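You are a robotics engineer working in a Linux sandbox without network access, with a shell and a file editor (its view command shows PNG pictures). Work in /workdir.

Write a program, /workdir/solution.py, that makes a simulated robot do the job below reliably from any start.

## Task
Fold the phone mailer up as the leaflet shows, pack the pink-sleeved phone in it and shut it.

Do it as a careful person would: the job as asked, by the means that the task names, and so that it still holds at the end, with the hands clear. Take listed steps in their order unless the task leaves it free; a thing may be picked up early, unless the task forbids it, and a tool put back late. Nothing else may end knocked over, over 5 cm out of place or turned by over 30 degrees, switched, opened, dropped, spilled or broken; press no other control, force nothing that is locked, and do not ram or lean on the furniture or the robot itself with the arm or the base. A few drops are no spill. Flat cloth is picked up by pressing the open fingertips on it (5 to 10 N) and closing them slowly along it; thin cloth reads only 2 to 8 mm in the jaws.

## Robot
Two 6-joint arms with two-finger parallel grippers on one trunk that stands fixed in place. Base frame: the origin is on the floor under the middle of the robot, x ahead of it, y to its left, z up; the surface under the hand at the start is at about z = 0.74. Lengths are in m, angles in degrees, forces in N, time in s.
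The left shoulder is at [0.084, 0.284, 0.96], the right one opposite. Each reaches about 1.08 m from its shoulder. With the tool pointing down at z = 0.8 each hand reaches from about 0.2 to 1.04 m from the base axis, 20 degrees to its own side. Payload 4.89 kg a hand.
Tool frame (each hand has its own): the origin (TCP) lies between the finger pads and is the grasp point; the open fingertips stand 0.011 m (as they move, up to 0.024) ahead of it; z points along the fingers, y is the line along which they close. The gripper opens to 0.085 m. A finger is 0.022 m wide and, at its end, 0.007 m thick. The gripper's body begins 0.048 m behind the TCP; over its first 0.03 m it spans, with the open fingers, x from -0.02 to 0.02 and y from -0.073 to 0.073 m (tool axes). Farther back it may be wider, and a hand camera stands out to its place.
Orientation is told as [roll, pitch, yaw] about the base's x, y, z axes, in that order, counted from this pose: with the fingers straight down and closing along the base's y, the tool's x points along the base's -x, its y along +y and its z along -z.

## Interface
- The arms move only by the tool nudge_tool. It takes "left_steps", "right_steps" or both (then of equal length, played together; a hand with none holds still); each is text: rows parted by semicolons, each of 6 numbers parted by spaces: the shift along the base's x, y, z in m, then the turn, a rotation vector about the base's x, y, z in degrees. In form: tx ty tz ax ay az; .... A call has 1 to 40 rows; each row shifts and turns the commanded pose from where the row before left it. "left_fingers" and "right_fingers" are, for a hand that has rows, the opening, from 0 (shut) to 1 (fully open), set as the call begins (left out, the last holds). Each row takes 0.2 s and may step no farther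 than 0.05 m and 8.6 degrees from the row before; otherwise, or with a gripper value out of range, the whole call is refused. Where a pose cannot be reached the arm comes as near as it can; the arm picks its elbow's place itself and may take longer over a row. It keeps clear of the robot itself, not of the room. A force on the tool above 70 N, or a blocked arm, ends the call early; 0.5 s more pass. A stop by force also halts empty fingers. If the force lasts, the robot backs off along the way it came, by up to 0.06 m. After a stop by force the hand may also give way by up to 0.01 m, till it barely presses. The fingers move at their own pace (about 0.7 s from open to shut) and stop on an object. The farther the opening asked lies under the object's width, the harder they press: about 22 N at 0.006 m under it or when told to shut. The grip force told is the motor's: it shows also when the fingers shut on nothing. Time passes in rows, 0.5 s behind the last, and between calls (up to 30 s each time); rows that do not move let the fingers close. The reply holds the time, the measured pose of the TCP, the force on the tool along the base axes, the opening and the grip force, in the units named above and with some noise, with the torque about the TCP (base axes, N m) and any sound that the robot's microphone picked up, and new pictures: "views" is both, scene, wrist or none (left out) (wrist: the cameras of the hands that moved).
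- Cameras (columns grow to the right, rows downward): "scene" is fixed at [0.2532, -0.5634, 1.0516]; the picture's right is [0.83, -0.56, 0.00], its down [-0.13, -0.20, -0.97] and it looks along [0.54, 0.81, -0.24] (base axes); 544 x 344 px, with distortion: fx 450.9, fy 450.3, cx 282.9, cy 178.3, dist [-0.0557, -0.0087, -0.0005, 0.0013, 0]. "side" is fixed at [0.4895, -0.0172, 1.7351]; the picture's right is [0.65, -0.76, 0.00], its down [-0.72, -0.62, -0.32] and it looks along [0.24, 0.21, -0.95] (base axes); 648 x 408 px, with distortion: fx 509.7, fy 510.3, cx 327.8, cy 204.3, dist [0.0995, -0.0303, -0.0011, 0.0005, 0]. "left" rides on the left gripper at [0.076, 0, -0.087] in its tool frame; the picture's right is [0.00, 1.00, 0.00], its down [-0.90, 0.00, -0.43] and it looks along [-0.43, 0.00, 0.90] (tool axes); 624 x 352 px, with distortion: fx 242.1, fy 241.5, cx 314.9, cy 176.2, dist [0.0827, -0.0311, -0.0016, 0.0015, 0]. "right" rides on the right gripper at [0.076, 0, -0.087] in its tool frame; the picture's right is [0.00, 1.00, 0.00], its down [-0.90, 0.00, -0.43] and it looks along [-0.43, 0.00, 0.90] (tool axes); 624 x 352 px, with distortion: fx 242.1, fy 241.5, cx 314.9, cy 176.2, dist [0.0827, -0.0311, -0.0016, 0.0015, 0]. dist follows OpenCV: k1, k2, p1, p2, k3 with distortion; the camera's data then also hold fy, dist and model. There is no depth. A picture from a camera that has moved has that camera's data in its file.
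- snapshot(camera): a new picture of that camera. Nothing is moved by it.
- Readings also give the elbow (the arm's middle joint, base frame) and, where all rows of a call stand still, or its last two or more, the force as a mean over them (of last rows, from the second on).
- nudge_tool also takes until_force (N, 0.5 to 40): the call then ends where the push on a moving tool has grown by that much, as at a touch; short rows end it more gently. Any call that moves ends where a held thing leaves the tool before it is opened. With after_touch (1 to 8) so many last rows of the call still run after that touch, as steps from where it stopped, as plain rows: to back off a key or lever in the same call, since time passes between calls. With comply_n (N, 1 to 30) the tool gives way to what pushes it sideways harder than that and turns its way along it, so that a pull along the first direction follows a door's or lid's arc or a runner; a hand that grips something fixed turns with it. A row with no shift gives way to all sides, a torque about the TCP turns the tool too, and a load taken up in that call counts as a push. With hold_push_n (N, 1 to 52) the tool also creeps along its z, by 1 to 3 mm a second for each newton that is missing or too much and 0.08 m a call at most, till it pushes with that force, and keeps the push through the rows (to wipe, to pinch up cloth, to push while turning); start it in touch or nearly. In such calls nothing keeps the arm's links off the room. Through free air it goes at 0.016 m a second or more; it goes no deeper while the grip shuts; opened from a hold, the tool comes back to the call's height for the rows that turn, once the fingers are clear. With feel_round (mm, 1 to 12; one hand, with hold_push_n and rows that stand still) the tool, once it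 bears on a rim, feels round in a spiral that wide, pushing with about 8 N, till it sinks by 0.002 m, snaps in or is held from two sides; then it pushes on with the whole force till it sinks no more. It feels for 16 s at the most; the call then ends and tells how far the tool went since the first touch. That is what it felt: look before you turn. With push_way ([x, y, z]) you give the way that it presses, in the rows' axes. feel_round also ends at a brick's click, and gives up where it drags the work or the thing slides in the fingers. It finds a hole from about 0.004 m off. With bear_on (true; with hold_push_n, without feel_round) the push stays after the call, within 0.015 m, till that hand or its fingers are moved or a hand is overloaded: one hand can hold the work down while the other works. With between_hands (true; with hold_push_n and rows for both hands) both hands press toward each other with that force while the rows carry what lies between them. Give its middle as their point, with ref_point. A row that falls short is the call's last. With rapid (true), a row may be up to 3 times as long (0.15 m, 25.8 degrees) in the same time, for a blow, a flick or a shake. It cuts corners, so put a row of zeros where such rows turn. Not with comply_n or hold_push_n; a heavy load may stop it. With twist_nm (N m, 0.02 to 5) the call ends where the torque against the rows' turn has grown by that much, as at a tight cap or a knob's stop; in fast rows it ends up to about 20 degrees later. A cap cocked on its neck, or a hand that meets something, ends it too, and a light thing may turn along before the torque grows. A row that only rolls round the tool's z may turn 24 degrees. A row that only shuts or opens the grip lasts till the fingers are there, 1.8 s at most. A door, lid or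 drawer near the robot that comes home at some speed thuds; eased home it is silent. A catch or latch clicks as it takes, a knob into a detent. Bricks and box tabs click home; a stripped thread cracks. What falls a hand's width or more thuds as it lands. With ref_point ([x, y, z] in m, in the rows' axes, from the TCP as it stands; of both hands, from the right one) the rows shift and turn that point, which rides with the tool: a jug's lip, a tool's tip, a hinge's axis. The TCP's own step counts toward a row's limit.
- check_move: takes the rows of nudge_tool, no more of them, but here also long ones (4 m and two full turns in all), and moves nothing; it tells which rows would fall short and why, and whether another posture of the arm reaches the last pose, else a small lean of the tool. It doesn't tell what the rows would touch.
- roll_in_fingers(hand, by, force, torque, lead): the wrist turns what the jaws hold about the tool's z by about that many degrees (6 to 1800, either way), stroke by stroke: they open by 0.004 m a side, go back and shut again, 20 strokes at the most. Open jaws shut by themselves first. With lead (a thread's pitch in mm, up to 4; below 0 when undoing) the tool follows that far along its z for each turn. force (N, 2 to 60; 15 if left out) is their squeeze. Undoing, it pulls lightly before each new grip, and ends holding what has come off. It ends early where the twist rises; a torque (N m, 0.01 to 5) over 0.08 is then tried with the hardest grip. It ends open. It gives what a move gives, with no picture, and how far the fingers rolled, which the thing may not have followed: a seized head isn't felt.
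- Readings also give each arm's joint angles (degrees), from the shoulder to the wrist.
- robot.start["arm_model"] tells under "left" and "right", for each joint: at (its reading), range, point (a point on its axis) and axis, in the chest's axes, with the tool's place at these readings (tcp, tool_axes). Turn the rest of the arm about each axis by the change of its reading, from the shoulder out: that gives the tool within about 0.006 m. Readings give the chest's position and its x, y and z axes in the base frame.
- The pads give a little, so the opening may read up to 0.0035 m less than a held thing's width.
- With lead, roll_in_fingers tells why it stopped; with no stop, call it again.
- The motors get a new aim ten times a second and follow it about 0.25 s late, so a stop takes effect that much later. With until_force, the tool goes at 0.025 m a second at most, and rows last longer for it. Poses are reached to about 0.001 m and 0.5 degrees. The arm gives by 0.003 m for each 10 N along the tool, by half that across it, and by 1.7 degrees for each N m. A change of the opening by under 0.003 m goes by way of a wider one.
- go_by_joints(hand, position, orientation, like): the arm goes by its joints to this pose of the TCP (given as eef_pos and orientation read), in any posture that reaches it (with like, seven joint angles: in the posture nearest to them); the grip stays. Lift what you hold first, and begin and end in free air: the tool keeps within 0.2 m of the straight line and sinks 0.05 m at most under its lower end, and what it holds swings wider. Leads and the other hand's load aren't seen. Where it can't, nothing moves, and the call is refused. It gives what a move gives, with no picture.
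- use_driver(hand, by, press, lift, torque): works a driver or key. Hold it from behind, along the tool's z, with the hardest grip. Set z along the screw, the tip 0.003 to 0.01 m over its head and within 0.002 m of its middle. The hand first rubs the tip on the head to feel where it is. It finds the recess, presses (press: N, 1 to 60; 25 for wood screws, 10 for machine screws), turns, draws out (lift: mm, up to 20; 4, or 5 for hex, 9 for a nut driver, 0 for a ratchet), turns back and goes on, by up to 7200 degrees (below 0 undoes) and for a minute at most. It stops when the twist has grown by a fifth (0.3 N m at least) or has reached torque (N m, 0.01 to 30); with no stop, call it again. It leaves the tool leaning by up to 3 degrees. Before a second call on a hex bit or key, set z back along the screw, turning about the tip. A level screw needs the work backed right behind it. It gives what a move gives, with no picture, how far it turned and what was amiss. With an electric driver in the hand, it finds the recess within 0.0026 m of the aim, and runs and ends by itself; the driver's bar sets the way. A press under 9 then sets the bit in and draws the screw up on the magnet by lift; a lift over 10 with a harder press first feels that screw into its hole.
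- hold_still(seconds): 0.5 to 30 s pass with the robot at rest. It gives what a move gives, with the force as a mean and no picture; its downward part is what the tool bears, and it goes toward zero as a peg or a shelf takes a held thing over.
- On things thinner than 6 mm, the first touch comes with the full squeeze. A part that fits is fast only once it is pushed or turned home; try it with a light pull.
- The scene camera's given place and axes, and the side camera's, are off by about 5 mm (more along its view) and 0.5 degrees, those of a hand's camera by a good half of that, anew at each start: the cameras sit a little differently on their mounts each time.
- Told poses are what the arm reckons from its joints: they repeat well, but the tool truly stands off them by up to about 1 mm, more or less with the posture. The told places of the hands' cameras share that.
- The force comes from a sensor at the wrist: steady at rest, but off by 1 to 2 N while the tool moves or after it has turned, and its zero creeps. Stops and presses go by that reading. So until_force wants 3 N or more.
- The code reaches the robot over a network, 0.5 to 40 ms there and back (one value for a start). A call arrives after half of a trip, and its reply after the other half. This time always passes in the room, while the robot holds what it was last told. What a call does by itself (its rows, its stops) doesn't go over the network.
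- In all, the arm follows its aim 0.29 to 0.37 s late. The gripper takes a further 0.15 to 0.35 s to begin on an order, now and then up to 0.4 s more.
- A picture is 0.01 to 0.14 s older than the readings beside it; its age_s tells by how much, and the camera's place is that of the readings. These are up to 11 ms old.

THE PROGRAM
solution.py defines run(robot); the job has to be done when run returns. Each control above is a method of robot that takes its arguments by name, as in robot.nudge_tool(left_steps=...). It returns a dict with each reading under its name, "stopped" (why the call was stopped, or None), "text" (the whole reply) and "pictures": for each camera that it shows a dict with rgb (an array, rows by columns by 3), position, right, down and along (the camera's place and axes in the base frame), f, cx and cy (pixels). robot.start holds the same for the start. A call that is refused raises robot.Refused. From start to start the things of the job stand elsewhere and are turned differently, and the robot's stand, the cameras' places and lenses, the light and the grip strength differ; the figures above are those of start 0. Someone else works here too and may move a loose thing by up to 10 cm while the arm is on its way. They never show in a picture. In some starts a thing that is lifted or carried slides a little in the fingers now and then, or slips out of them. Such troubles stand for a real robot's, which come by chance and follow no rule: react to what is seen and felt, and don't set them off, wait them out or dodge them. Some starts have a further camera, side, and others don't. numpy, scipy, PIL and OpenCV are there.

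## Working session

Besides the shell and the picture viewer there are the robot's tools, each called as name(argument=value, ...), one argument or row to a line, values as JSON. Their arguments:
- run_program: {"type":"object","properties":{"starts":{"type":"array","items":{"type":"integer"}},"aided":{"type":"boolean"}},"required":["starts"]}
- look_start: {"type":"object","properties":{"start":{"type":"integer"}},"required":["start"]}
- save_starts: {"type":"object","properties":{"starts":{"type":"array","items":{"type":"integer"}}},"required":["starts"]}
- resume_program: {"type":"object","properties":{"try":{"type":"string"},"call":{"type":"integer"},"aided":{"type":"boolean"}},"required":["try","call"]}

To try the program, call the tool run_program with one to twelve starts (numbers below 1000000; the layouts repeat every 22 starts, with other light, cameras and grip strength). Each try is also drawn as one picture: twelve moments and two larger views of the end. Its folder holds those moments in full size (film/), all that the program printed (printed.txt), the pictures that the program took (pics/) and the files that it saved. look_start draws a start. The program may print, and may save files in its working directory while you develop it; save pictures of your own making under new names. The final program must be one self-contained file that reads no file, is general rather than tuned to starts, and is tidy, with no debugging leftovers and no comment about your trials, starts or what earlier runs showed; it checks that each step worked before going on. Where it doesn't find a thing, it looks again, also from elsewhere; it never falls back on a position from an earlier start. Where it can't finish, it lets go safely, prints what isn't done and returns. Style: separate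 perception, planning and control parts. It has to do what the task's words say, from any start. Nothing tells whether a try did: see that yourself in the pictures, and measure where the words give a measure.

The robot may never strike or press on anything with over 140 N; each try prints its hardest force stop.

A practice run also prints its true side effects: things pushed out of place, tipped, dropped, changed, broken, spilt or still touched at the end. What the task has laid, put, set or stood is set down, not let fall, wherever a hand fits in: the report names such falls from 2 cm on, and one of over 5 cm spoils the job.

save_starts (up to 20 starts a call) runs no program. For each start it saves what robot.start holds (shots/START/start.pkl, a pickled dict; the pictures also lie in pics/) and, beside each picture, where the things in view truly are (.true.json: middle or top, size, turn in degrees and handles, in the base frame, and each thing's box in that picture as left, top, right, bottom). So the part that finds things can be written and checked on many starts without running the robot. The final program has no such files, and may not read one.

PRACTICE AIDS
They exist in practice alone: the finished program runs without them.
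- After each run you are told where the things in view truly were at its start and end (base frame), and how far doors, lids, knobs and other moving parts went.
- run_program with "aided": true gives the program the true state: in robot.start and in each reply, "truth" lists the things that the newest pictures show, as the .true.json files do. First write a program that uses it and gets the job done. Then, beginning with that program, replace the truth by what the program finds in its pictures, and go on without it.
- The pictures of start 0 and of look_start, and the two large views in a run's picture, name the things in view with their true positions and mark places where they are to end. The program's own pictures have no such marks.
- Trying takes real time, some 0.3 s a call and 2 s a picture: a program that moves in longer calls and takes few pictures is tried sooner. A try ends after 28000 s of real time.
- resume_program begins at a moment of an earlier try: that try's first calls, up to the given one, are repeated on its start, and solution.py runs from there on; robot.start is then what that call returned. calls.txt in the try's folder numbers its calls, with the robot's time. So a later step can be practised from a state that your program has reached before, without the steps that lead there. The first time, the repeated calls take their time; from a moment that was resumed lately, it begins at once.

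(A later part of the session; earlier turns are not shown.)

```bash
cd /workdir; ls; wc -l src/*; cat build.sh dbg.sh
```

```text
build.sh
dbg.sh
dev
mk.sh
pics
runs
shots
solution.py
src
start0
tmp
  136 src/a_geometry.py
  277 src/b_see.py
  395 src/c_paths.py
  255 src/d_plan.py
  141 src/e_control.py
  484 src/f_job.py
  137 src/z_dbg.py
 1825 total
#!/bin/bash
cd /workdir; cat src/[a-f]_*.py "$@" > solution.py
#!/bin/bash
# dbg.sh VERBOSE [STOP_AT [RUNDIR STEP]]
cd /workdir; python3 - "$@" <<'P'
import sys,pickle,base64,glob
a=sys.argv[1:]; s=open('src/z_dbg.py').read().replace('VERBOSE = 0','VERBOSE = '+a[0])
if len(a)>1: s=s.replace('STOP_AT = 99','STOP_AT = '+a[1])
if len(a)>2:
    d=glob.glob('runs/%s*'%a[2])[0]; n,st=pickle.load(open(glob.glob(d+'/**/states.pkl',recursive=True)[0],'rb'))[int(a[3])]
    s=s.replace('STATE = None','STATE = %r'%base64.b64encode(st)); print('resume',d,'call',n)
open('tmp/z.py','w').write(s)
P
./build.sh tmp/z.py; python3 -c "import ast;ast.parse(open('solution.py').read())"
```

```bash
cd /workdir; cat src/a_geometry.py src/b_see.py
```

```text
"""Fold the phone mailer, pack the pink-sleeved phone in it and shut it.

Lengths are in mm, angles in degrees and forces in N.  A pose is a pair of the
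point between the fingertips' ends and the tool's axes.  The box frame has its
origin on the table under the middle of the mailer's base, x along the base and
y toward the lid; a side is +1 or -1, by the sign of x.
"""
import re
from collections import namedtuple
from functools import partial

import cv2
import numpy as np
from scipy.optimize import least_squares
from scipy.spatial.transform import Rotation

# ============================================================================
# Geometry
# ============================================================================

X, Y, Z = np.eye(3)
HANDS = ('left', 'right')
TABLE_HEIGHT = 740.0        # until a fingertip has felt it
CARD = 3.0                  # thickness
RIM = 56.0                  # height of a rolled side wall
PHONE_WIDTH, PHONE_LENGTH, PHONE_HEIGHT = 56.0, 134.0, 21.0

# The right half of the flat blank, anticlockwise from the front wall's notch.
INNER_WALL = [(158, -56), (213, -53), (213, -41), (216, -41), (216, -21), (213, -21),
              (213, 21), (216, 21), (216, 41), (213, 41), (213, 53), (158, 56)]
HALF_OUTLINE = [(10, -112), (100, -112), (130, -108), (154, -94), (154, -62), *INNER_WALL,
                (154, 62), (154, 94), (130, 108), (100, 110), (92, 114), (111, 124), (125, 143),
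                (135, 167), (135, 206), (92, 221), (87, 228), (87, 255), (82, 267), (70, 274)]
OUTLINE = np.array(HALF_OUTLINE + [(-x, y) for x, y in HALF_OUTLINE[::-1]], float)


class Trouble(Exception):
    """A step could not be done."""


def vec(*values):
    return np.array(values, float)


def unit(v):
    return np.asarray(v, float) / np.linalg.norm(v)


def sind(angle):
    return np.sin(np.radians(angle))


def cosd(angle):
    return np.cos(np.radians(angle))


def heading(angle):
    return vec(cosd(angle), sind(angle), 0)


def azimuth(v):
    return np.degrees(np.arctan2(v[1], v[0]))


def wrap(angle):
    return (angle + 180) % 360 - 180


def rotation(rotvec):
    return Rotation.from_rotvec(np.radians(rotvec)).as_matrix()


def rotvec_of(matrix):
    return np.degrees(Rotation.from_matrix(matrix).as_rotvec())


def aligning(a, b):
    """The smallest rotation that takes the unit vector a to b."""
    axis = np.cross(a, b)
    size = np.linalg.norm(axis)
    return rotation(axis / max(size, 1e-9) * np.degrees(np.arctan2(size, a @ b)))


def steps(first, last, step):
    return np.linspace(first, last, int(np.ceil(abs(last - first) / step)) + 1)


def grid(*axes):
    """All combinations of the axes' values, one in each row."""
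    return np.stack(np.meshgrid(*axes, indexing='ij'), -1).reshape(-1, len(axes))


def spin(points, yaws):
    """The points (n, 3) turned about z by each of the yaws: (len(yaws), n, 3)."""
    c, s = cosd(yaws)[:, None], sind(yaws)[:, None]
    x, y, z = np.asarray(points, float).T
    return np.stack([c * x - s * y, s * x + c * y, z + 0 * c], -1)


def other(hand):
    return 'left' if hand == 'right' else 'right'


class Frame:
    """An upright frame, given in the robot's base frame."""

    def __init__(self, origin, yaw):
        self.origin = np.array(origin, float)
        self.yaw = float(yaw)
        self.axes = rotation(Z * self.yaw)

    def to_base(self, points):
        return np.asarray(points, float) @ self.axes.T + self.origin

    def from_base(self, points):
        return (np.asarray(points, float) - self.origin) @ self.axes

    def pose_to_base(self, pose):
        return self.to_base(pose[0]), self.axes @ pose[1]

    def pose_from_base(self, pose):
        return self.from_base(pose[0]), self.axes.T @ pose[1]

    def toward(self, goal, share, turn=None):
        """The frame that lies this share of the way to the goal."""
        turn = wrap(goal.yaw - self.yaw) if turn is None else turn
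        return Frame(self.origin + share * (goal.origin - self.origin), self.yaw + share * turn)

    def gap(self, goal):
        """The distance and the angle to the goal."""
        return np.linalg.norm((goal.origin - self.origin)[:2]), abs(wrap(goal.yaw - self.yaw))


BASE = Frame((0, 0, 0), 0)


# ============================================================================
# Perception
# ============================================================================

# Hues are (log red/blue, log green^2/(red*blue)), counted from the table's grey.
CARD_HUE = vec(0.40, 0.055)
MAP_CELL = 5.0
MAP_X, MAP_Y = np.arange(-100, 1400, MAP_CELL), np.arange(-1200, 1200, MAP_CELL)

# Points along edges of the mailer: place, outward direction, and the heights of
# the edge's foot and top.
Edges = namedtuple('Edges', 'points outward foot top')
# The frame on the table's near edge, the y at which the table begins and ends
# in that frame, and a map of where it is bare.
Table = namedtuple('Table', 'edge first last bare')
# The phone's frame, x along it, and whether all of it was seen.
Sighting = namedtuple('Sighting', 'frame whole')


def edges_along(lines):
    """Edges from lines (start, end, foot, top) that have the mailer on their left."""
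    rows = []
    for start, end, foot, top in lines:
        start, end = vec(*start, 0), vec(*end, 0)
        length = np.linalg.norm(end - start)
        if length >= 15:
            way = unit(end - start)
            rows += [(start + way * d, np.cross(way, Z), foot, top) for d in steps(3, length - 3, 3)]
    return Edges(*map(np.array, zip(*rows)))


def blank_edges():
    ends = np.roll(OUTLINE, -1, 0)
    return edges_along((a, b, 0, CARD) for a, b in zip(OUTLINE[:-1], ends))


def tray_edges(rolled):
    """The edges that are fixed to the base once the walls stand and these sides are rolled."""
    lines = [((-98, -60.5), (98, -60.5), 1, 53)]
    for side in (1, -1):
        if side in rolled:
            lines.append(((104.5 * side, -56 * side), (104.5 * side, 56 * side), 1, RIM))
        else:
            corners = side * np.array(INNER_WALL)
            lines += [(a, b, 0, CARD) for a, b in zip(corners, corners[1:])]
    return edges_along(lines)


def table_grey(hues):
    """The least warm of the common, nearly neutral hues."""
    counts, warm, green = np.histogram2d(*hues.T, (45, 24), ((-0.15, 0.3), (-0.1, 0.14)))
    counts = cv2.GaussianBlur(counts, (0, 0), 1.5)
    peaks = (counts == cv2.dilate(counts, np.ones((9, 9)))) & (counts >= 0.15 * counts.max())
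    i, j = np.argwhere(peaks)[0]
    return vec(warm[i], green[j]) + 0.005


class View:
    """A picture with its camera, and what the colours of its pixels say."""

    def __init__(self, name, picture, mount, grey=None):
        self.name, self.picture, self.mount = name, picture, mount
        rgb = cv2.GaussianBlur(np.asarray(picture['rgb'], np.float32), (0, 0), 0.8) + 1
        red, green, blue = np.moveaxis(np.log(rgb), 2, 0)
        self.hues = np.dstack([red - blue, 2 * green - red - blue])
        self.light = rgb.max(2) / np.percentile(rgb.max(2), 80)
        self.lit = self.light > 0.3
        self.classify(table_grey(self.hues[self.lit]) if grey is None else grey)

    def classify(self, grey):
        self.grey = grey
        warm, green = np.moveaxis(self.hues - grey, 2, 0)
        self.off_card = np.hypot(warm - CARD_HUE[0], green - CARD_HUE[1])
        self.card = self.lit & (self.off_card < 0.13)
        self.bare = self.lit & (warm < 0.14) & (np.abs(green + 0.3 * np.minimum(warm, 0)) < 0.09)
        self.pink = (self.light > 0.6) & (green < -0.28) & (warm > 0.05) & (warm < 0.6)

    def balance(self, blank):
        """Take the camera's colour cast from the flat blank; False if too little of it shows."""
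        points = blank.to_base(grid(steps(-130, 130, 10), steps(-90, 200, 10), [CARD]))
        hues = np.array([self.sample(np.where(self.lit, self.hues[..., i], np.nan), points) for i in (0, 1)])
        if np.isfinite(hues).mean() < 0.25:
            return False
        self.classify(np.nanmedian(hues, 1) - CARD_HUE)
        return True

    def camera(self, mount=None):
        """Position and axes, corrected by the mount's shift and turn."""
        mount = self.mount if mount is None else mount
        axes = np.array([self.picture[name] for name in ('right', 'down', 'along')])
        return 1000 * np.array(self.picture['position']) + mount[:3] @ axes, rotation(mount[3:]) @ axes

    def rays(self, points):
        position, axes = self.camera()
        return (points - position) @ axes.T

    def sample(self, image, points):
        """The image's values where the points are seen; NaN outside of the picture."""
        lens, rays = self.picture, self.rays(np.asarray(points, float))
        depth = np.where(rays[..., 2] > 1, rays[..., 2], np.nan)
        x, y = rays[..., 0] / depth, rays[..., 1] / depth
        k1, k2, p1, p2, k3 = lens.get('dist', np.zeros(5))
        r2 = x * x + y * y
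        scale = np.where(r2 < 2.4, 1 + r2 * (k1 + r2 * (k2 + r2 * k3)), np.nan)
        u = lens['f'] * (x * scale + 2 * p1 * x * y + p2 * (r2 + 2 * x * x)) + lens['cx']
        v = lens.get('fy', lens['f']) * (y * scale + p1 * (r2 + 2 * y * y) + 2 * p2 * x * y) + lens['cy']
        u, v = (np.nan_to_num(w, nan=-9).reshape(-1, w.shape[-1]).astype(np.float32) for w in (u, v))
        values = cv2.remap(np.asarray(image, np.float32), u, v, cv2.INTER_LINEAR, borderValue=np.nan)
        return values.reshape(depth.shape)

    def share(self, mask, points):
        """Which share of the points that can be seen lies in the mask."""
        values = self.sample(np.where(self.lit, mask, np.nan), points)
        seen = np.isfinite(values)
        return values[seen].mean() if seen.mean() > 0.3 else np.nan

    def silhouette(self, edges, frame):
        """The edges' points at the height at which they bound the mailer in this view."""
        eye = frame.from_base(self.camera()[0])
        facing = ((eye - edges.points) * edges.outward).sum(1) > 0
        return edges.points + np.where(facing, edges.foot, edges.top)[:, None] * Z


def map_points(height):
    return grid(MAP_X, MAP_Y, [height]).reshape(len(MAP_X), len(MAP_Y), 3)


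def map_of(views, kind, height):
    """A plan of the table's plane: the share of the views in which each cell is of this kind."""
    layers = np.array([view.sample(np.where(view.lit, getattr(view, kind), np.nan), map_points(height))
                       for view in views])
    return (np.nansum(layers, 0) / np.maximum(np.isfinite(layers).sum(0), 1)).astype(np.float32)


def map_lookup(plan, points):
    i = np.rint((points[..., 0] - MAP_X[0]) / MAP_CELL).astype(int)
    j = np.rint((points[..., 1] - MAP_Y[0]) / MAP_CELL).astype(int)
    return plan[np.clip(i, 0, plan.shape[0] - 1), np.clip(j, 0, plan.shape[1] - 1)]


def find_blank(views, height):
    """The rough frame of the flat blank anywhere on the table, or None."""
    evidence = map_of(views, 'card', height) - map_of(views, 'bare', height)
    half, best = 64, (0.0, None)
    for yaw in range(0, 360, 4):
        corners = spin(np.c_[OUTLINE, 0 * OUTLINE[:, 0]], vec(yaw))[0, :, 1::-1] / MAP_CELL + half
        inside = cv2.fillPoly(np.zeros((2 * half + 1,) * 2, np.float32), [np.rint(corners).astype(np.int32)], 1)
        around = cv2.dilate(inside, np.ones((13, 13))) - inside
        scores = cv2.filter2D(evidence, -1, (inside / inside.sum() - around / around.sum()) / 2,
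                              borderType=cv2.BORDER_CONSTANT)
        i, j = np.unravel_index(scores.argmax(), scores.shape)
        if scores[i, j] > best[0]:
            best = scores[i, j], Frame((MAP_X[i], MAP_Y[j], height), yaw)
    return best[1] if best[0] > 0.45 else None


def search_edges(view, edges, frame, distance, angle):
    """The frame near the given one that best puts card inside of the edges and none outside."""
    points, outward = view.silhouette(edges, frame)[::3], edges.outward[::3]
    shifts = np.arange(-distance, distance + 1, 4.0)
    shifts = grid(shifts, shifts, [0])
    card = np.where(view.lit, view.card, np.nan)
    best = -np.inf, frame
    for yaw in frame.yaw + np.arange(-angle, angle + 1, 2.0):
        inner, outer = (view.sample(card, spin(points + way * outward, vec(yaw)) + (frame.origin + shifts)[:, None])
                        for way in (-5, 5))
        scores = np.nansum(inner - outer, 1)
        if scores.max() > best[0]:
            best = scores.max(), Frame(frame.origin + shifts[scores.argmax()], yaw)
    return best[1]


def trace_edges(view, edges, frame, width):
    """Which edge points show within this width of their place, their heights and their rays."""
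    points = view.silhouette(edges, frame)
    offsets = np.arange(-width - 4, width + 4.1, 0.5)
    profiles = view.sample(np.where(view.light > 0.14, view.off_card, np.nan),
                           frame.to_base(points[:, None] + offsets[:, None] * edges.outward[:, None]))
    means = np.lib.stride_tricks.sliding_window_view(profiles, 8, 1).mean(-1)
    inner, outer = means[:, :-9], means[:, 9:]
    rise = np.nan_to_num(np.where(inner < 0.3 * outer + 0.08, outer - inner, 0))
    peak = rise.argmax(1)
    found = np.flatnonzero((rise.max(1) > 0.13) & (peak > 0) & (peak < rise.shape[1] - 1))
    seen = points[found] + offsets[8 + peak[found], None] * edges.outward[found]
    return found, points[found, 2], view.rays(frame.to_base(seen))


def fit_edges(views, edges, frame, calibrate=False):
    """Fit the frame, and with calibrate the cameras' mounts, to the edges in the views.

    Returns the frame and, for each view, how many edge points agree with it in
    the direction, x or y, that has fewer of them.
    """
    names = sorted({view.name for view in views}) if calibrate else []
    spread = np.tile([3, 3, 3, 0.3, 0.3, 0.3], len(names))

    def mount_of(view, values):
        return values[3:].reshape(-1, 6)[names.index(view.name)] if calibrate else view.mount

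    def misses(values):
        trial, parts = Frame((*values[:2], frame.origin[2]), values[2]), []
        for view, (found, heights, rays) in zip(views, traces):
            position, axes = view.camera(mount_of(view, values))
            ways = rays @ axes
            hits = position + ways * ((trial.origin[2] + heights - position[2]) / ways[:, 2])[:, None]
            parts.append(((trial.from_base(hits) - edges.points[found]) * edges.outward[found]).sum(1))
        return parts

    def residuals(values):
        miss = np.concatenate(misses(values))
        return np.r_[np.sign(miss) * np.sqrt(np.log1p(miss ** 2)), 2 * values[3:] / spread,
                     0.05 * (values[:3] - first[:3])]

    values = first = np.r_[frame.origin[:2], frame.yaw, 0 * spread]
    for width in (9, 5, 3):
        for view in views:
            view.mount = mount_of(view, values)
        traces = [trace_edges(view, edges, frame, width) for view in views]
        values = least_squares(residuals, values, x_scale='jac', max_nfev=30).x
        frame = Frame((*values[:2], frame.origin[2]), values[2])
    for view in views:
        view.mount = mount_of(view, values)
    return frame, [int((np.abs(edges.outward[found[np.abs(miss) < 1.5], :2]) > 0.7).sum(0).min())
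                   for miss, (found, _, _) in zip(misses(values), traces)]


def find_table(views, blank):
    """The table with its edge between robot and blank, or None."""
    height = blank.origin[2]
    bare = map_of(views, 'bare', height)
    top = np.minimum(bare + map_of(views, 'card', height) + map_of(views, 'pink', height), 1)
    beyond = map_of(views, 'lit', height) - top
    line = grid([0], np.arange(-450, 451, 10.0), [0])
    depths = np.arange(40, 420, 2.0)
    best, edge = 0.2, None
    for yaw in azimuth(blank.origin) + np.arange(-75, 75, 0.5):
        inward = heading(yaw)
        points = spin(line, vec(yaw)) + (blank.origin - depths[:, None] * inward)[:, None]
        scores = sum(map_lookup(top, points + way * inward) * map_lookup(beyond, points - way * inward)
                     for way in (3, 7, 15)).mean(1) / 3
        if scores.max() > best:
            best, edge = scores.max(), Frame(blank.origin - depths[scores.argmax()] * inward, yaw)
    if edge is None:
        return None
    along = np.arange(-1000, 1001, 10.0)
    shares = map_lookup(top, edge.to_base(grid(steps(30, 330, 10), along, [0]))).reshape(-1, len(along))
    off = along[shares.mean(0) < 0.6]
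    return Table(edge, max([-1000, *off[off < -220]]), min([1000, *off[off > 220]]), bare)


def find_phone(view, height, near=None):
    """The phone's frame, x along it, where it lies on a surface of this height; or None."""
    level = height + PHONE_HEIGHT - 2
    if near is None:
        pink = cv2.blur(map_of([view], 'pink', level), (21, 21))
        near = map_points(level)[np.unravel_index(pink.argmax(), pink.shape)]
    cells = np.arange(-130, 131, 2.0)
    points = grid(near[0] + cells, near[1] + cells, [level])
    pink = np.nan_to_num(view.sample(view.pink, points.reshape(len(cells), -1, 3))) > 0.5
    pink = cv2.morphologyEx(pink.astype(np.uint8), cv2.MORPH_OPEN, np.ones((3, 3), np.uint8))
    if pink.sum() < 350:
        return None
    corners = cv2.boxPoints(cv2.minAreaRect(points[pink.ravel() > 0, :2].astype(np.float32)))
    across, along = sorted([corners[1] - corners[0], corners[2] - corners[1]], key=np.linalg.norm)
    whole = abs(np.linalg.norm(across) - PHONE_WIDTH) < 14 and abs(np.linalg.norm(along) - PHONE_LENGTH) < 22
    return Sighting(Frame((*corners.mean(0), height), azimuth(along)), whole)


def looks_shut(view, box, side):
    """Whether nothing stands up from the box, or shows of the phone, in a view from this side."""
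    over_lid = grid(steps(-80, 80, 10), steps(20, 50, 10), steps(120, 150, 10))
    over_rim = grid([-90 * side], steps(-45, -5, 5), steps(74, 84, 2))
    inside = grid(steps(-60, 60, 10), steps(-30, 30, 10), [PHONE_HEIGHT])
    return all(view.share(mask, box.to_base(points)) < 0.35
               for mask, points in ((view.card, over_lid), (view.card, over_rim), (view.pink, inside)))
```

```bash
cd /workdir; cat src/c_paths.py
```

```text
# ============================================================================
# Planning: paths of the fingertips, in the box frame
# ============================================================================

FRONT = -90         # azimuth of the box's front
LID_BACK = 25       # how far the lid leans back once the back wall stands

# A stretch of motion: poses to pass, the opening to take at its start, mm for
# each row, and seconds to stay at its end so that a crease takes its set.
Move = namedtuple('Move', 'poses grip speed dwell', defaults=(None, 40, 0))
# A fingertip that pins the box down, and the force that it is to feel.
Hold = namedtuple('Hold', 'point axes force')


def attitude(camera, lean_x=0.0, lean_y=0.0):
    """Fingers down with the camera at this azimuth, then the wrist leaning toward x and y."""
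    x = heading(camera)
    return rotation(-lean_y * X) @ rotation(lean_x * Y) @ np.c_[x, np.cross(x, Z), -Z]


def outside(side):
    return FRONT + 90 * side


def tip_ahead(opening):
    """How far the fingertips' ends stand ahead of the TCP."""
    return np.sqrt(57.5 ** 2 - (opening / 2 - 5.7) ** 2) - 33.2


def tip_corners(axes):
    """The corners of the shut fingertips' end, from its middle."""
    return grid([-11, 11], [-7, 7], [0]) @ axes.T


def tip_extent(axes, way):
    return (tip_corners(axes) @ way).max()


def face_on(point, axes, push, overlap=0):
    """The pose in which the shut fingers' face toward `push` meets the point, that far from their end."""
    corners = tip_corners(axes)
    lead = corners @ push
    middle = corners[lead > lead.max() - 3].mean(0)
    return point + axes[:, 2] * overlap - middle - push * (lead.max() - middle @ push), axes


def raised(pose, by):
    return pose[0] + by, pose[1]


class Crease:
    """A level crease through a point; its panel lies toward `outward` at angle 0."""

    def __init__(self, x, y, outward):
        self.origin, self.outward = vec(x, y, CARD / 2), outward
        self.axis = np.cross(outward, Z)

    def radial(self, angle):
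        return self.outward * cosd(angle) + Z * sind(angle)

    def tangent(self, angle):
        return self.radial(angle + 90)

    def point(self, angle, radius, along=0.0, above=-CARD / 2):
        return self.origin + radius * self.radial(angle) + above * self.tangent(angle) + along * self.axis


def park_pose(side):
    """Where the working hand waits and looks between two folds."""
    return vec(160 * side, -60, 170), attitude(FRONT)


def inside_view():
    return vec(0, -70, 170), attitude(FRONT)


def wait_point(side):
    """Where the holding hand waits and turns, while the work is on this side."""
    return vec(-150 * side, -50, 115)


def survey_poses(side):
    """Views of the flat blank from several sides, which tell how the hand's camera sits."""
    return [park_pose(side), (vec(120 * side, -10, 170), attitude(FRONT + 50 * side)),
            (vec(140 * side, 20, 170), attitude(FRONT + 110 * side)),
            (vec(40 * side, -70, 170), attitude(FRONT - 45 * side))]


def back_wall_hold(side):
    return Hold(vec(0, -30, CARD), attitude(FRONT, -35 * side, -20), vec(-2 * side, -8, 30))


def front_wall_hold(side):
    return Hold(vec(5 * side, 14, CARD), attitude(FRONT, -35 * side), vec(0, 8, 30))


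def base_hold(side):
    return Hold(vec(-35 * side, -7, CARD), attitude(outside(-side), -15 * side), vec(-6 * side, 0, 30))


def rim_hold(side):
    return Hold(vec(-107 * side, -5, RIM - 2), attitude(outside(-side), -16 * side), vec(-2 * side, 0, 32))


def hold_moves(hold):
    """Over the place, just above the card, and pressing."""
    touch = hold.point + Z * tip_extent(hold.axes, -Z)
    above = vec(touch[0], touch[1] - 28, max(touch[2] + 30, 85))
    return [Move([(above, hold.axes)], grip=0), Move([(touch + 5 * Z, hold.axes)], speed=10),
            Move([(touch - 5 * Z, hold.axes)], speed=3)]


class EdgeLift:
    """Lifting a flat panel by friction, with a fingertip's face pressed against its edge."""

    def __init__(self, crease, radius, along, normal, axes, force, top):
        self.crease, self.radius, self.along, self.normal = crease, radius, along, normal
        self.axes, self.force, self.top = axes, force, top

    def pose(self, angle, squeeze):
        turn = rotation(self.crease.axis * angle)
        edge = np.cross(Z, self.normal)
        follow = aligning(edge, turn @ edge)
        point = self.crease.point(angle, self.radius, self.along) + turn @ (0.3 * Z - squeeze * self.normal)
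        return face_on(point, follow @ self.axes, -follow @ self.normal)

    def approach(self):
        return Move([raised(self.pose(0, -9), 35 * Z), self.pose(0, -7)], grip=0)

    def lift(self, squeeze):
        return Move([self.pose(angle, squeeze) for angle in steps(0, self.top, min(10, 800 / self.radius))[1:]])

    def leave(self):
        return Move([self.pose(self.top, -6)], speed=10)

    def moves(self):
        return [self.approach(), self.lift(5), self.leave()]


class Overfold:
    """Pressing a wall far past upright, so that it springs back to about upright."""

    def __init__(self, crease, along, axes, start, top):
        self.crease, self.along, self.axes, self.start, self.top = crease, along, axes, start, top

    def pose(self, angle):
        push = self.crease.tangent(angle)
        point = self.crease.point(angle, np.interp(angle, [100, 170], [34, 40]), self.along, -1)
        return point - push * tip_extent(self.axes, push), self.axes

    def sweep(self, first, last):
        return Move([self.pose(angle) for angle in steps(first, last, 10)])

    def wall_angle(self, pose):
        """The angle of the wall under a fingertip that is truly at this pose."""
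        corners = tip_corners(pose[1]) + pose[0] - self.crease.origin
        out, up = corners @ self.crease.outward, corners[:, 2]
        return np.degrees(np.arctan2(up, out) + np.arcsin(CARD / 2 / np.hypot(out, up))).max() - 3

    def moves(self):
        return [self.sweep(self.start, self.top + 20), self.sweep(self.top + 20, 75)]


# A wall's fold: the lift of an edge, the moves that raise it, its overfold and the way out.
WallFold = namedtuple('WallFold', 'lift rise overfold leave')


def back_wall_fold(side):
    """The back wall is raised by the lid, whose wing has an edge that a finger can get under."""
    crease, normal = Crease(0, 59, Y), unit((15 * side, 43, 0))
    along, radius, camera = 113 * side, 101.7, FRONT - 19 * side
    lift = EdgeLift(Crease(0, 112, Y), radius, along, normal, attitude(camera), 12, 38)
    pushing, pressing = attitude(camera, 25 * side), attitude(FRONT, 30 * side, 15)

    def at_lid(wall, squeeze):
        lid = wall + np.interp(wall, [0, 12], [11, 21])
        point = crease.point(wall, 53, along, 0) + (radius - squeeze) * crease.radial(lid)
        return face_on(point - CARD / 2 * crease.tangent(lid), pushing, -normal, 15)

    def at_wall(angle, radius, along):
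        return face_on(crease.point(angle, radius, along * side, 1), pressing, crease.tangent(angle))

    rise = [Move([raised(at_lid(0, -12), 40 * Z), at_lid(0, -8)], speed=25),
            Move([at_lid(angle, 2) for angle in steps(0, 68, 5)]),
            Move([at_wall(108, 125, 100), at_wall(102, 42, 55)], speed=15)]
    overfold = Overfold(crease, 50 * side, pressing, 102, 151)
    leave = Move([raised(overfold.pose(75), vec(60 * side, 40, 0)), (vec(185 * side, 115, 80), attitude(FRONT, 15 * side))])
    return WallFold(lift, rise, overfold, leave)


def front_wall_fold(side):
    crease, along, radius = Crease(0, -59, -Y), -35 * side, 53
    lift = EdgeLift(crease, radius, along, -Y, attitude(FRONT), 15, 48)
    pushing = attitude(FRONT, 0, -15)

    def at_edge(angle, squeeze):
        return face_on(crease.point(angle, radius - squeeze, along), pushing, -pushing[:, 0], 9)

    def at_face(angle):
        axes = attitude(FRONT, side * np.interp(angle, [80, 110], [0, 25]), -15)
        return face_on(crease.point(angle, 43, along, 1), axes, crease.tangent(angle))

    rise = [Move([raised(at_edge(18, -10), 20 * Z), raised(at_edge(18, 0), -8 * Y)], speed=20),
            Move([at_edge(angle, np.interp(angle, [40, 60], [3, 0])) for angle in steps(18, 70, 10)]
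                 + [at_face(angle) for angle in steps(80, 110, 10)])]
    overfold = Overfold(crease, along, at_face(110)[1], 115, 149)
    leave = Move([raised(overfold.pose(75), vec(0, -20, 10)), (vec(70 * side, -105, 90), attitude(FRONT, 15 * side))])
    return WallFold(lift, rise, overfold, leave)


def ear_moves(side, end):
    """Sweep the ear at the front (end -1) or back (+1) in, nearly flat against its wall."""
    hinge = vec(100 * side, 59 * end, 0)

    def pose(angle, off=0):
        axes = attitude(FRONT, side * np.interp(angle, [80, 130], [48, 35]),
                        -end * np.interp(angle, [100, 150], [0, 18]))
        radial = vec(side * cosd(angle), -end * sind(angle), 0)
        push = vec(-side * sind(angle), -end * cosd(angle), 0)
        corners = tip_corners(axes)
        leading = corners[np.argmax(corners @ push)]
        radius = np.interp(angle, [0, 90, 140], [42, 35, 40]) - leading @ radial * np.interp(angle, [90, 140], [0, 1])
        point = hinge + radius * radial - push * (leading @ push + 1 + off)
        point[2] = tip_extent(axes, -Z) + np.interp(angle, [30, 90], [12, 6.5])
        return point, axes

    start = pose(-48, 8)
    return [Move([raised(start, vec(65 * side, 18 * end, 58)), raised(start, 15 * end * Y)], grip=0),
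            Move([pose(angle) for angle in steps(-48, 166, 12)], dwell=10),
            Move([pose(angle) for angle in steps(166, 75, 15)[1:]]
                 + [(pose(75)[0] + vec(45 * side, 0, 70), attitude(FRONT, 30 * side))])]


def upright_moves(side, end):
    """Press a folded ear's top down, which pulls its wall upright."""
    over, near, top, down, up = ((vec(96 * side, y * end, z), attitude(outside(side), 0, -8 * (end > 0)))
                                 for y, z in ((34, 80), (34, 60), (33, 54), (26, 48.5), (26, 80)))
    return [Move([over, near], grip=0), Move([top, down], speed=3), Move([up])]


def side_lift(side):
    return EdgeLift(Crease(159 * side, 0, side * X), 54, 0, side * X, attitude(outside(side)), 12, 56)


def side_raise_moves(side):
    """Raise the side wall by its lifted inner half, then crease its top over the ears."""
    crease, axes = Crease(103 * side, 0, side * X), attitude(outside(side))

    def pose(wall, strip, inner, squeeze=2):
        bend = crease.origin + 53.3 * crease.radial(wall) + 6.7 * crease.radial(wall + strip)
        angle = wall + strip + inner
        push = crease.tangent(angle)
        if angle < 80:
            return face_on(bend + (50 - squeeze) * crease.radial(angle) - CARD / 2 * push, axes, -side * X, 13)
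        return bend + 37 * crease.radial(angle) - push * (tip_extent(axes, push) + 0.5), axes

    def at(x, z, lean):
        leaning = attitude(outside(side), lean * side)
        return vec(x * side, 0, z) + 11 * leaning[:, 0], leaning

    start = pose(0, 0, 17, 0)
    return [Move([raised(start, vec(15 * side, 0, 30)), raised(start, 10 * side * X)], speed=25),
            Move([pose(0, 0, 17)], speed=6),
            Move([pose(wall, 0.55 * min(wall, 20), 17 + 0.85 * min(wall, 20)) for wall in steps(0, 40, 7)[1:]]
                 + [pose(wall, 11, 30, 0) for wall in steps(40, 90, 7)[1:]]),
            Move([at(139, 92, 0), at(184, 80, 0), at(185, 64, 25)], speed=20),
            Move([at(104, 64, 25)], speed=12),
            Move([at(96, 62, 15), at(90, 56, 0), at(88, 47, 0)], speed=4, dwell=8),
            Move([at(90, 60, 0), at(110, 90, 0), at(150, 120, 0)], speed=15)]


def side_roll_moves(side):
    """Take the side wall between the open fingers, bring it upright and pinch it low down."""
    def pose(x, z, lean, opening):
        half = max(opening, 9.7) / 2
        return vec(side * (x - half * cosd(lean)), 0, z + half * sind(lean)), attitude(FRONT, lean * side)

    moves = [Move([pose(200, 85, 35, 55), pose(190, 40, 48, 55)], grip=55),
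             Move([pose(x, z, 48, 55) for x, z in ((150, 39), (125, 35), (105, 28))], speed=8)]
    for lean, opening, z in ((30, 48, 28), (15, 40, 28), (0, 35, 22), (0, 35, 6), (0, 22, 6), (0, 14, 6), (0, 8, 6)):
        moves.append(Move([pose(104.8, z, lean, opening)] * 2, opening, 6))
    low = pose(104.8, 6, 0, 0)
    return moves + [Move([low] * 3, 13), Move([low] * 3, 24), Move([raised(low, 80 * Z)])]


def side_seat_moves(side):
    """Press the rolled wall's top, so that its tabs click into their slots."""
    over, near, down, clear = ((vec(98 * side, 0, z), attitude(outside(side))) for z in (110, 64, 47, 100))
    return [Move([over], grip=0), Move([near]), Move([down], speed=3, dwell=3), Move([near, clear], speed=10)]


def on_lid(back, x, ahead, up, axes):
    """A pose given from the lid's crease in the axes of the lid, which leans back by this angle."""
    lean = rotation(-back * X)
    return vec(0, 61, 54.4) + lean @ vec(x, -ahead, up), lean @ axes


# A fold in the shut fingers: the moves up to the grip, and those after it.
GripFold = namedtuple('GripFold', 'take fold')


def wing_fold(side, flip):
    """Twist the wing forward in the fingers, then pinch it flat against the lid."""
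    camera = outside(side) + flip
    axes = attitude(camera, 35 * side)

    def twisted(angle, out=0):
        turn = rotation(-side * angle * Z)
        point = vec(92 * side, 0, 72) + turn @ (16 * side * X - axes[:, 2] * out)
        return on_lid(LID_BACK, point[0], -point[1], point[2], turn @ axes)

    def astride(x, ahead, opening):
        return on_lid(LID_BACK, x * side, ahead + opening / 2, 72, attitude(camera, 48 * side))

    take = [Move([raised(twisted(0, 50), vec(12 * side, -30, 0)), twisted(0, 45)], grip=50),
            Move([twisted(0)], speed=20), Move([twisted(0)] * 4, grip=0)]
    fold = [Move([twisted(angle) for angle in np.r_[steps(0, 115, 8)[1:], steps(115, 62, 8)[1:]]]),
            Move([twisted(62)] * 3, grip=30), Move([twisted(62, 50)], speed=20),
            Move([astride(150, 5, 34), astride(138, -8, 34)], grip=34), Move([astride(85, -6, 34)], speed=8),
            Move([astride(80, -2, 26)] * 2 + [astride(66, -2, 26)], 26, 6),
            Move([astride(66, -2, 16)] * 3, 16), Move([astride(66, -2, 9)] * 3, 7, dwell=4),
            Move([astride(66, -2, 28)] * 2, 28, 5), Move([astride(66, -3, 56)] * 2, 56, 5),
            Move([astride(135, -3, 56)])]
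    return GripFold(take, fold)


def flap_fold(side, flip):
    """Bend the tuck flap forward, but not so far that it would not press on the front wall."""
    def pose(back, lean, above=10):
        axes = attitude(outside(side) + flip, 0, -lean)
        return on_lid(back, 45 * side, 0, 115, np.eye(3))[0] - axes[:, 2] * above, axes

    start = pose(LID_BACK + 6, 0)
    take = [Move([raised(start, vec(100 * side, -20, 45)), raised(start, 45 * Z)], grip=70),
            Move([start], speed=20), Move([start] * 4, grip=0)]
    fold = [Move([pose(LID_BACK + 6 + 24 * share, 45 * share) for share in steps(0, 1, 0.1)[1:]]
                 + [pose(LID_BACK + 30 * share, 22 + 23 * share) for share in steps(1, 0, 0.15)[1:]]),
            Move([pose(LID_BACK, 22)] * 3, grip=40),
            Move([pose(LID_BACK, 22, 60), raised(pose(LID_BACK, 22, 60), 100 * side * X)])]
    return GripFold(take, fold)


def shut_moves(side):
    """Swing the lid down with one finger on it and one on the flap, then press it home."""
    opening, x = 36, -15 * side

    def way(angle):
        return vec(0, -sind(angle), cosd(angle))

    def pose(lid, lead=None):
        flap = lid + np.interp(lid, [-LID_BACK, 15 - LID_BACK, 15, 45, 58], [50, 65, 78, 92, 110])
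        lead = np.interp(lid, [0, 58], [1, 3.5]) if lead is None else lead
        axes = attitude(outside(side), 0, -np.interp(lid, [-10, 30, 45, 60, 72], [18, 0, 0, 11, 23]))
        push = way(flap + 90)
        corners = -np.sign(axes[1, 1]) * np.outer([opening / 2, opening / 2 + 7], axes[:, 1])
        contact = vec(x, 61, 54.4) + 115 * way(lid) + 25 * way(flap) + push * (lead - CARD / 2)
        return contact - corners[np.argmax(corners @ push)], axes

    def pressing(z):
        return vec(x, -33 - opening / 2 * cosd(30), z - opening / 2 * sind(30)), attitude(outside(side), 0, -30)

    start = pose(-LID_BACK, -15)
    return [Move([raised(start, vec(100 * side, -80, 45)), raised(start, vec(0, -30, 45)), start], grip=opening),
            Move([pose(lid) for lid in steps(-LID_BACK, 73, 6)[1:]], speed=12),
            Move([raised(pose(73), vec(0, -14, -2))], speed=4),
            Move([pressing(75), pressing(54)], speed=6, dwell=8),
            Move([pressing(62)], speed=3), Move([pressing(130)])]


def stage_paths(stage, side):
    """The working and the holding hand's paths in one of the four stages, each as a list of variants."""
    folds, holds = [[[Move([park_pose(side)])]]], [base_hold(side)]
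    if stage == 0:
        holds += [back_wall_hold(side), front_wall_hold(side)]
        for fold in (back_wall_fold(side), front_wall_fold(side)):
            folds.append([fold.lift.moves() + fold.rise + fold.overfold.moves() + [fold.leave]])
    if stage in (0, 1):
        folds += [[moves(side, end)] for moves in (ear_moves, upright_moves) for end in (-1, 1)]
    if stage in (1, 2):
        folds += [[side_lift(side).moves() + side_raise_moves(side)], [side_roll_moves(side)], [side_seat_moves(side)]]
    if stage in (2, 3):
        folds.append([sum(wing_fold(side, flip), []) for flip in (0, 180)])
    if stage == 3:
        holds.append(rim_hold(side))
        folds += [[sum(flap_fold(side, flip), []) for flip in (0, 180)], [shut_moves(side)]]
    return ([[poses_via(park_pose(side)[0], moves) for moves in fold] for fold in folds],
            [[poses_via(wait_point(side), hold_moves(hold))] for hold in holds])


def poses_via(point, moves):
    """The poses of moves that begin and end at this point."""
    poses = [pose for move in moves for pose in move.poses]
    return [(point, poses[0][1]), *poses, (point, poses[-1][1])]
```

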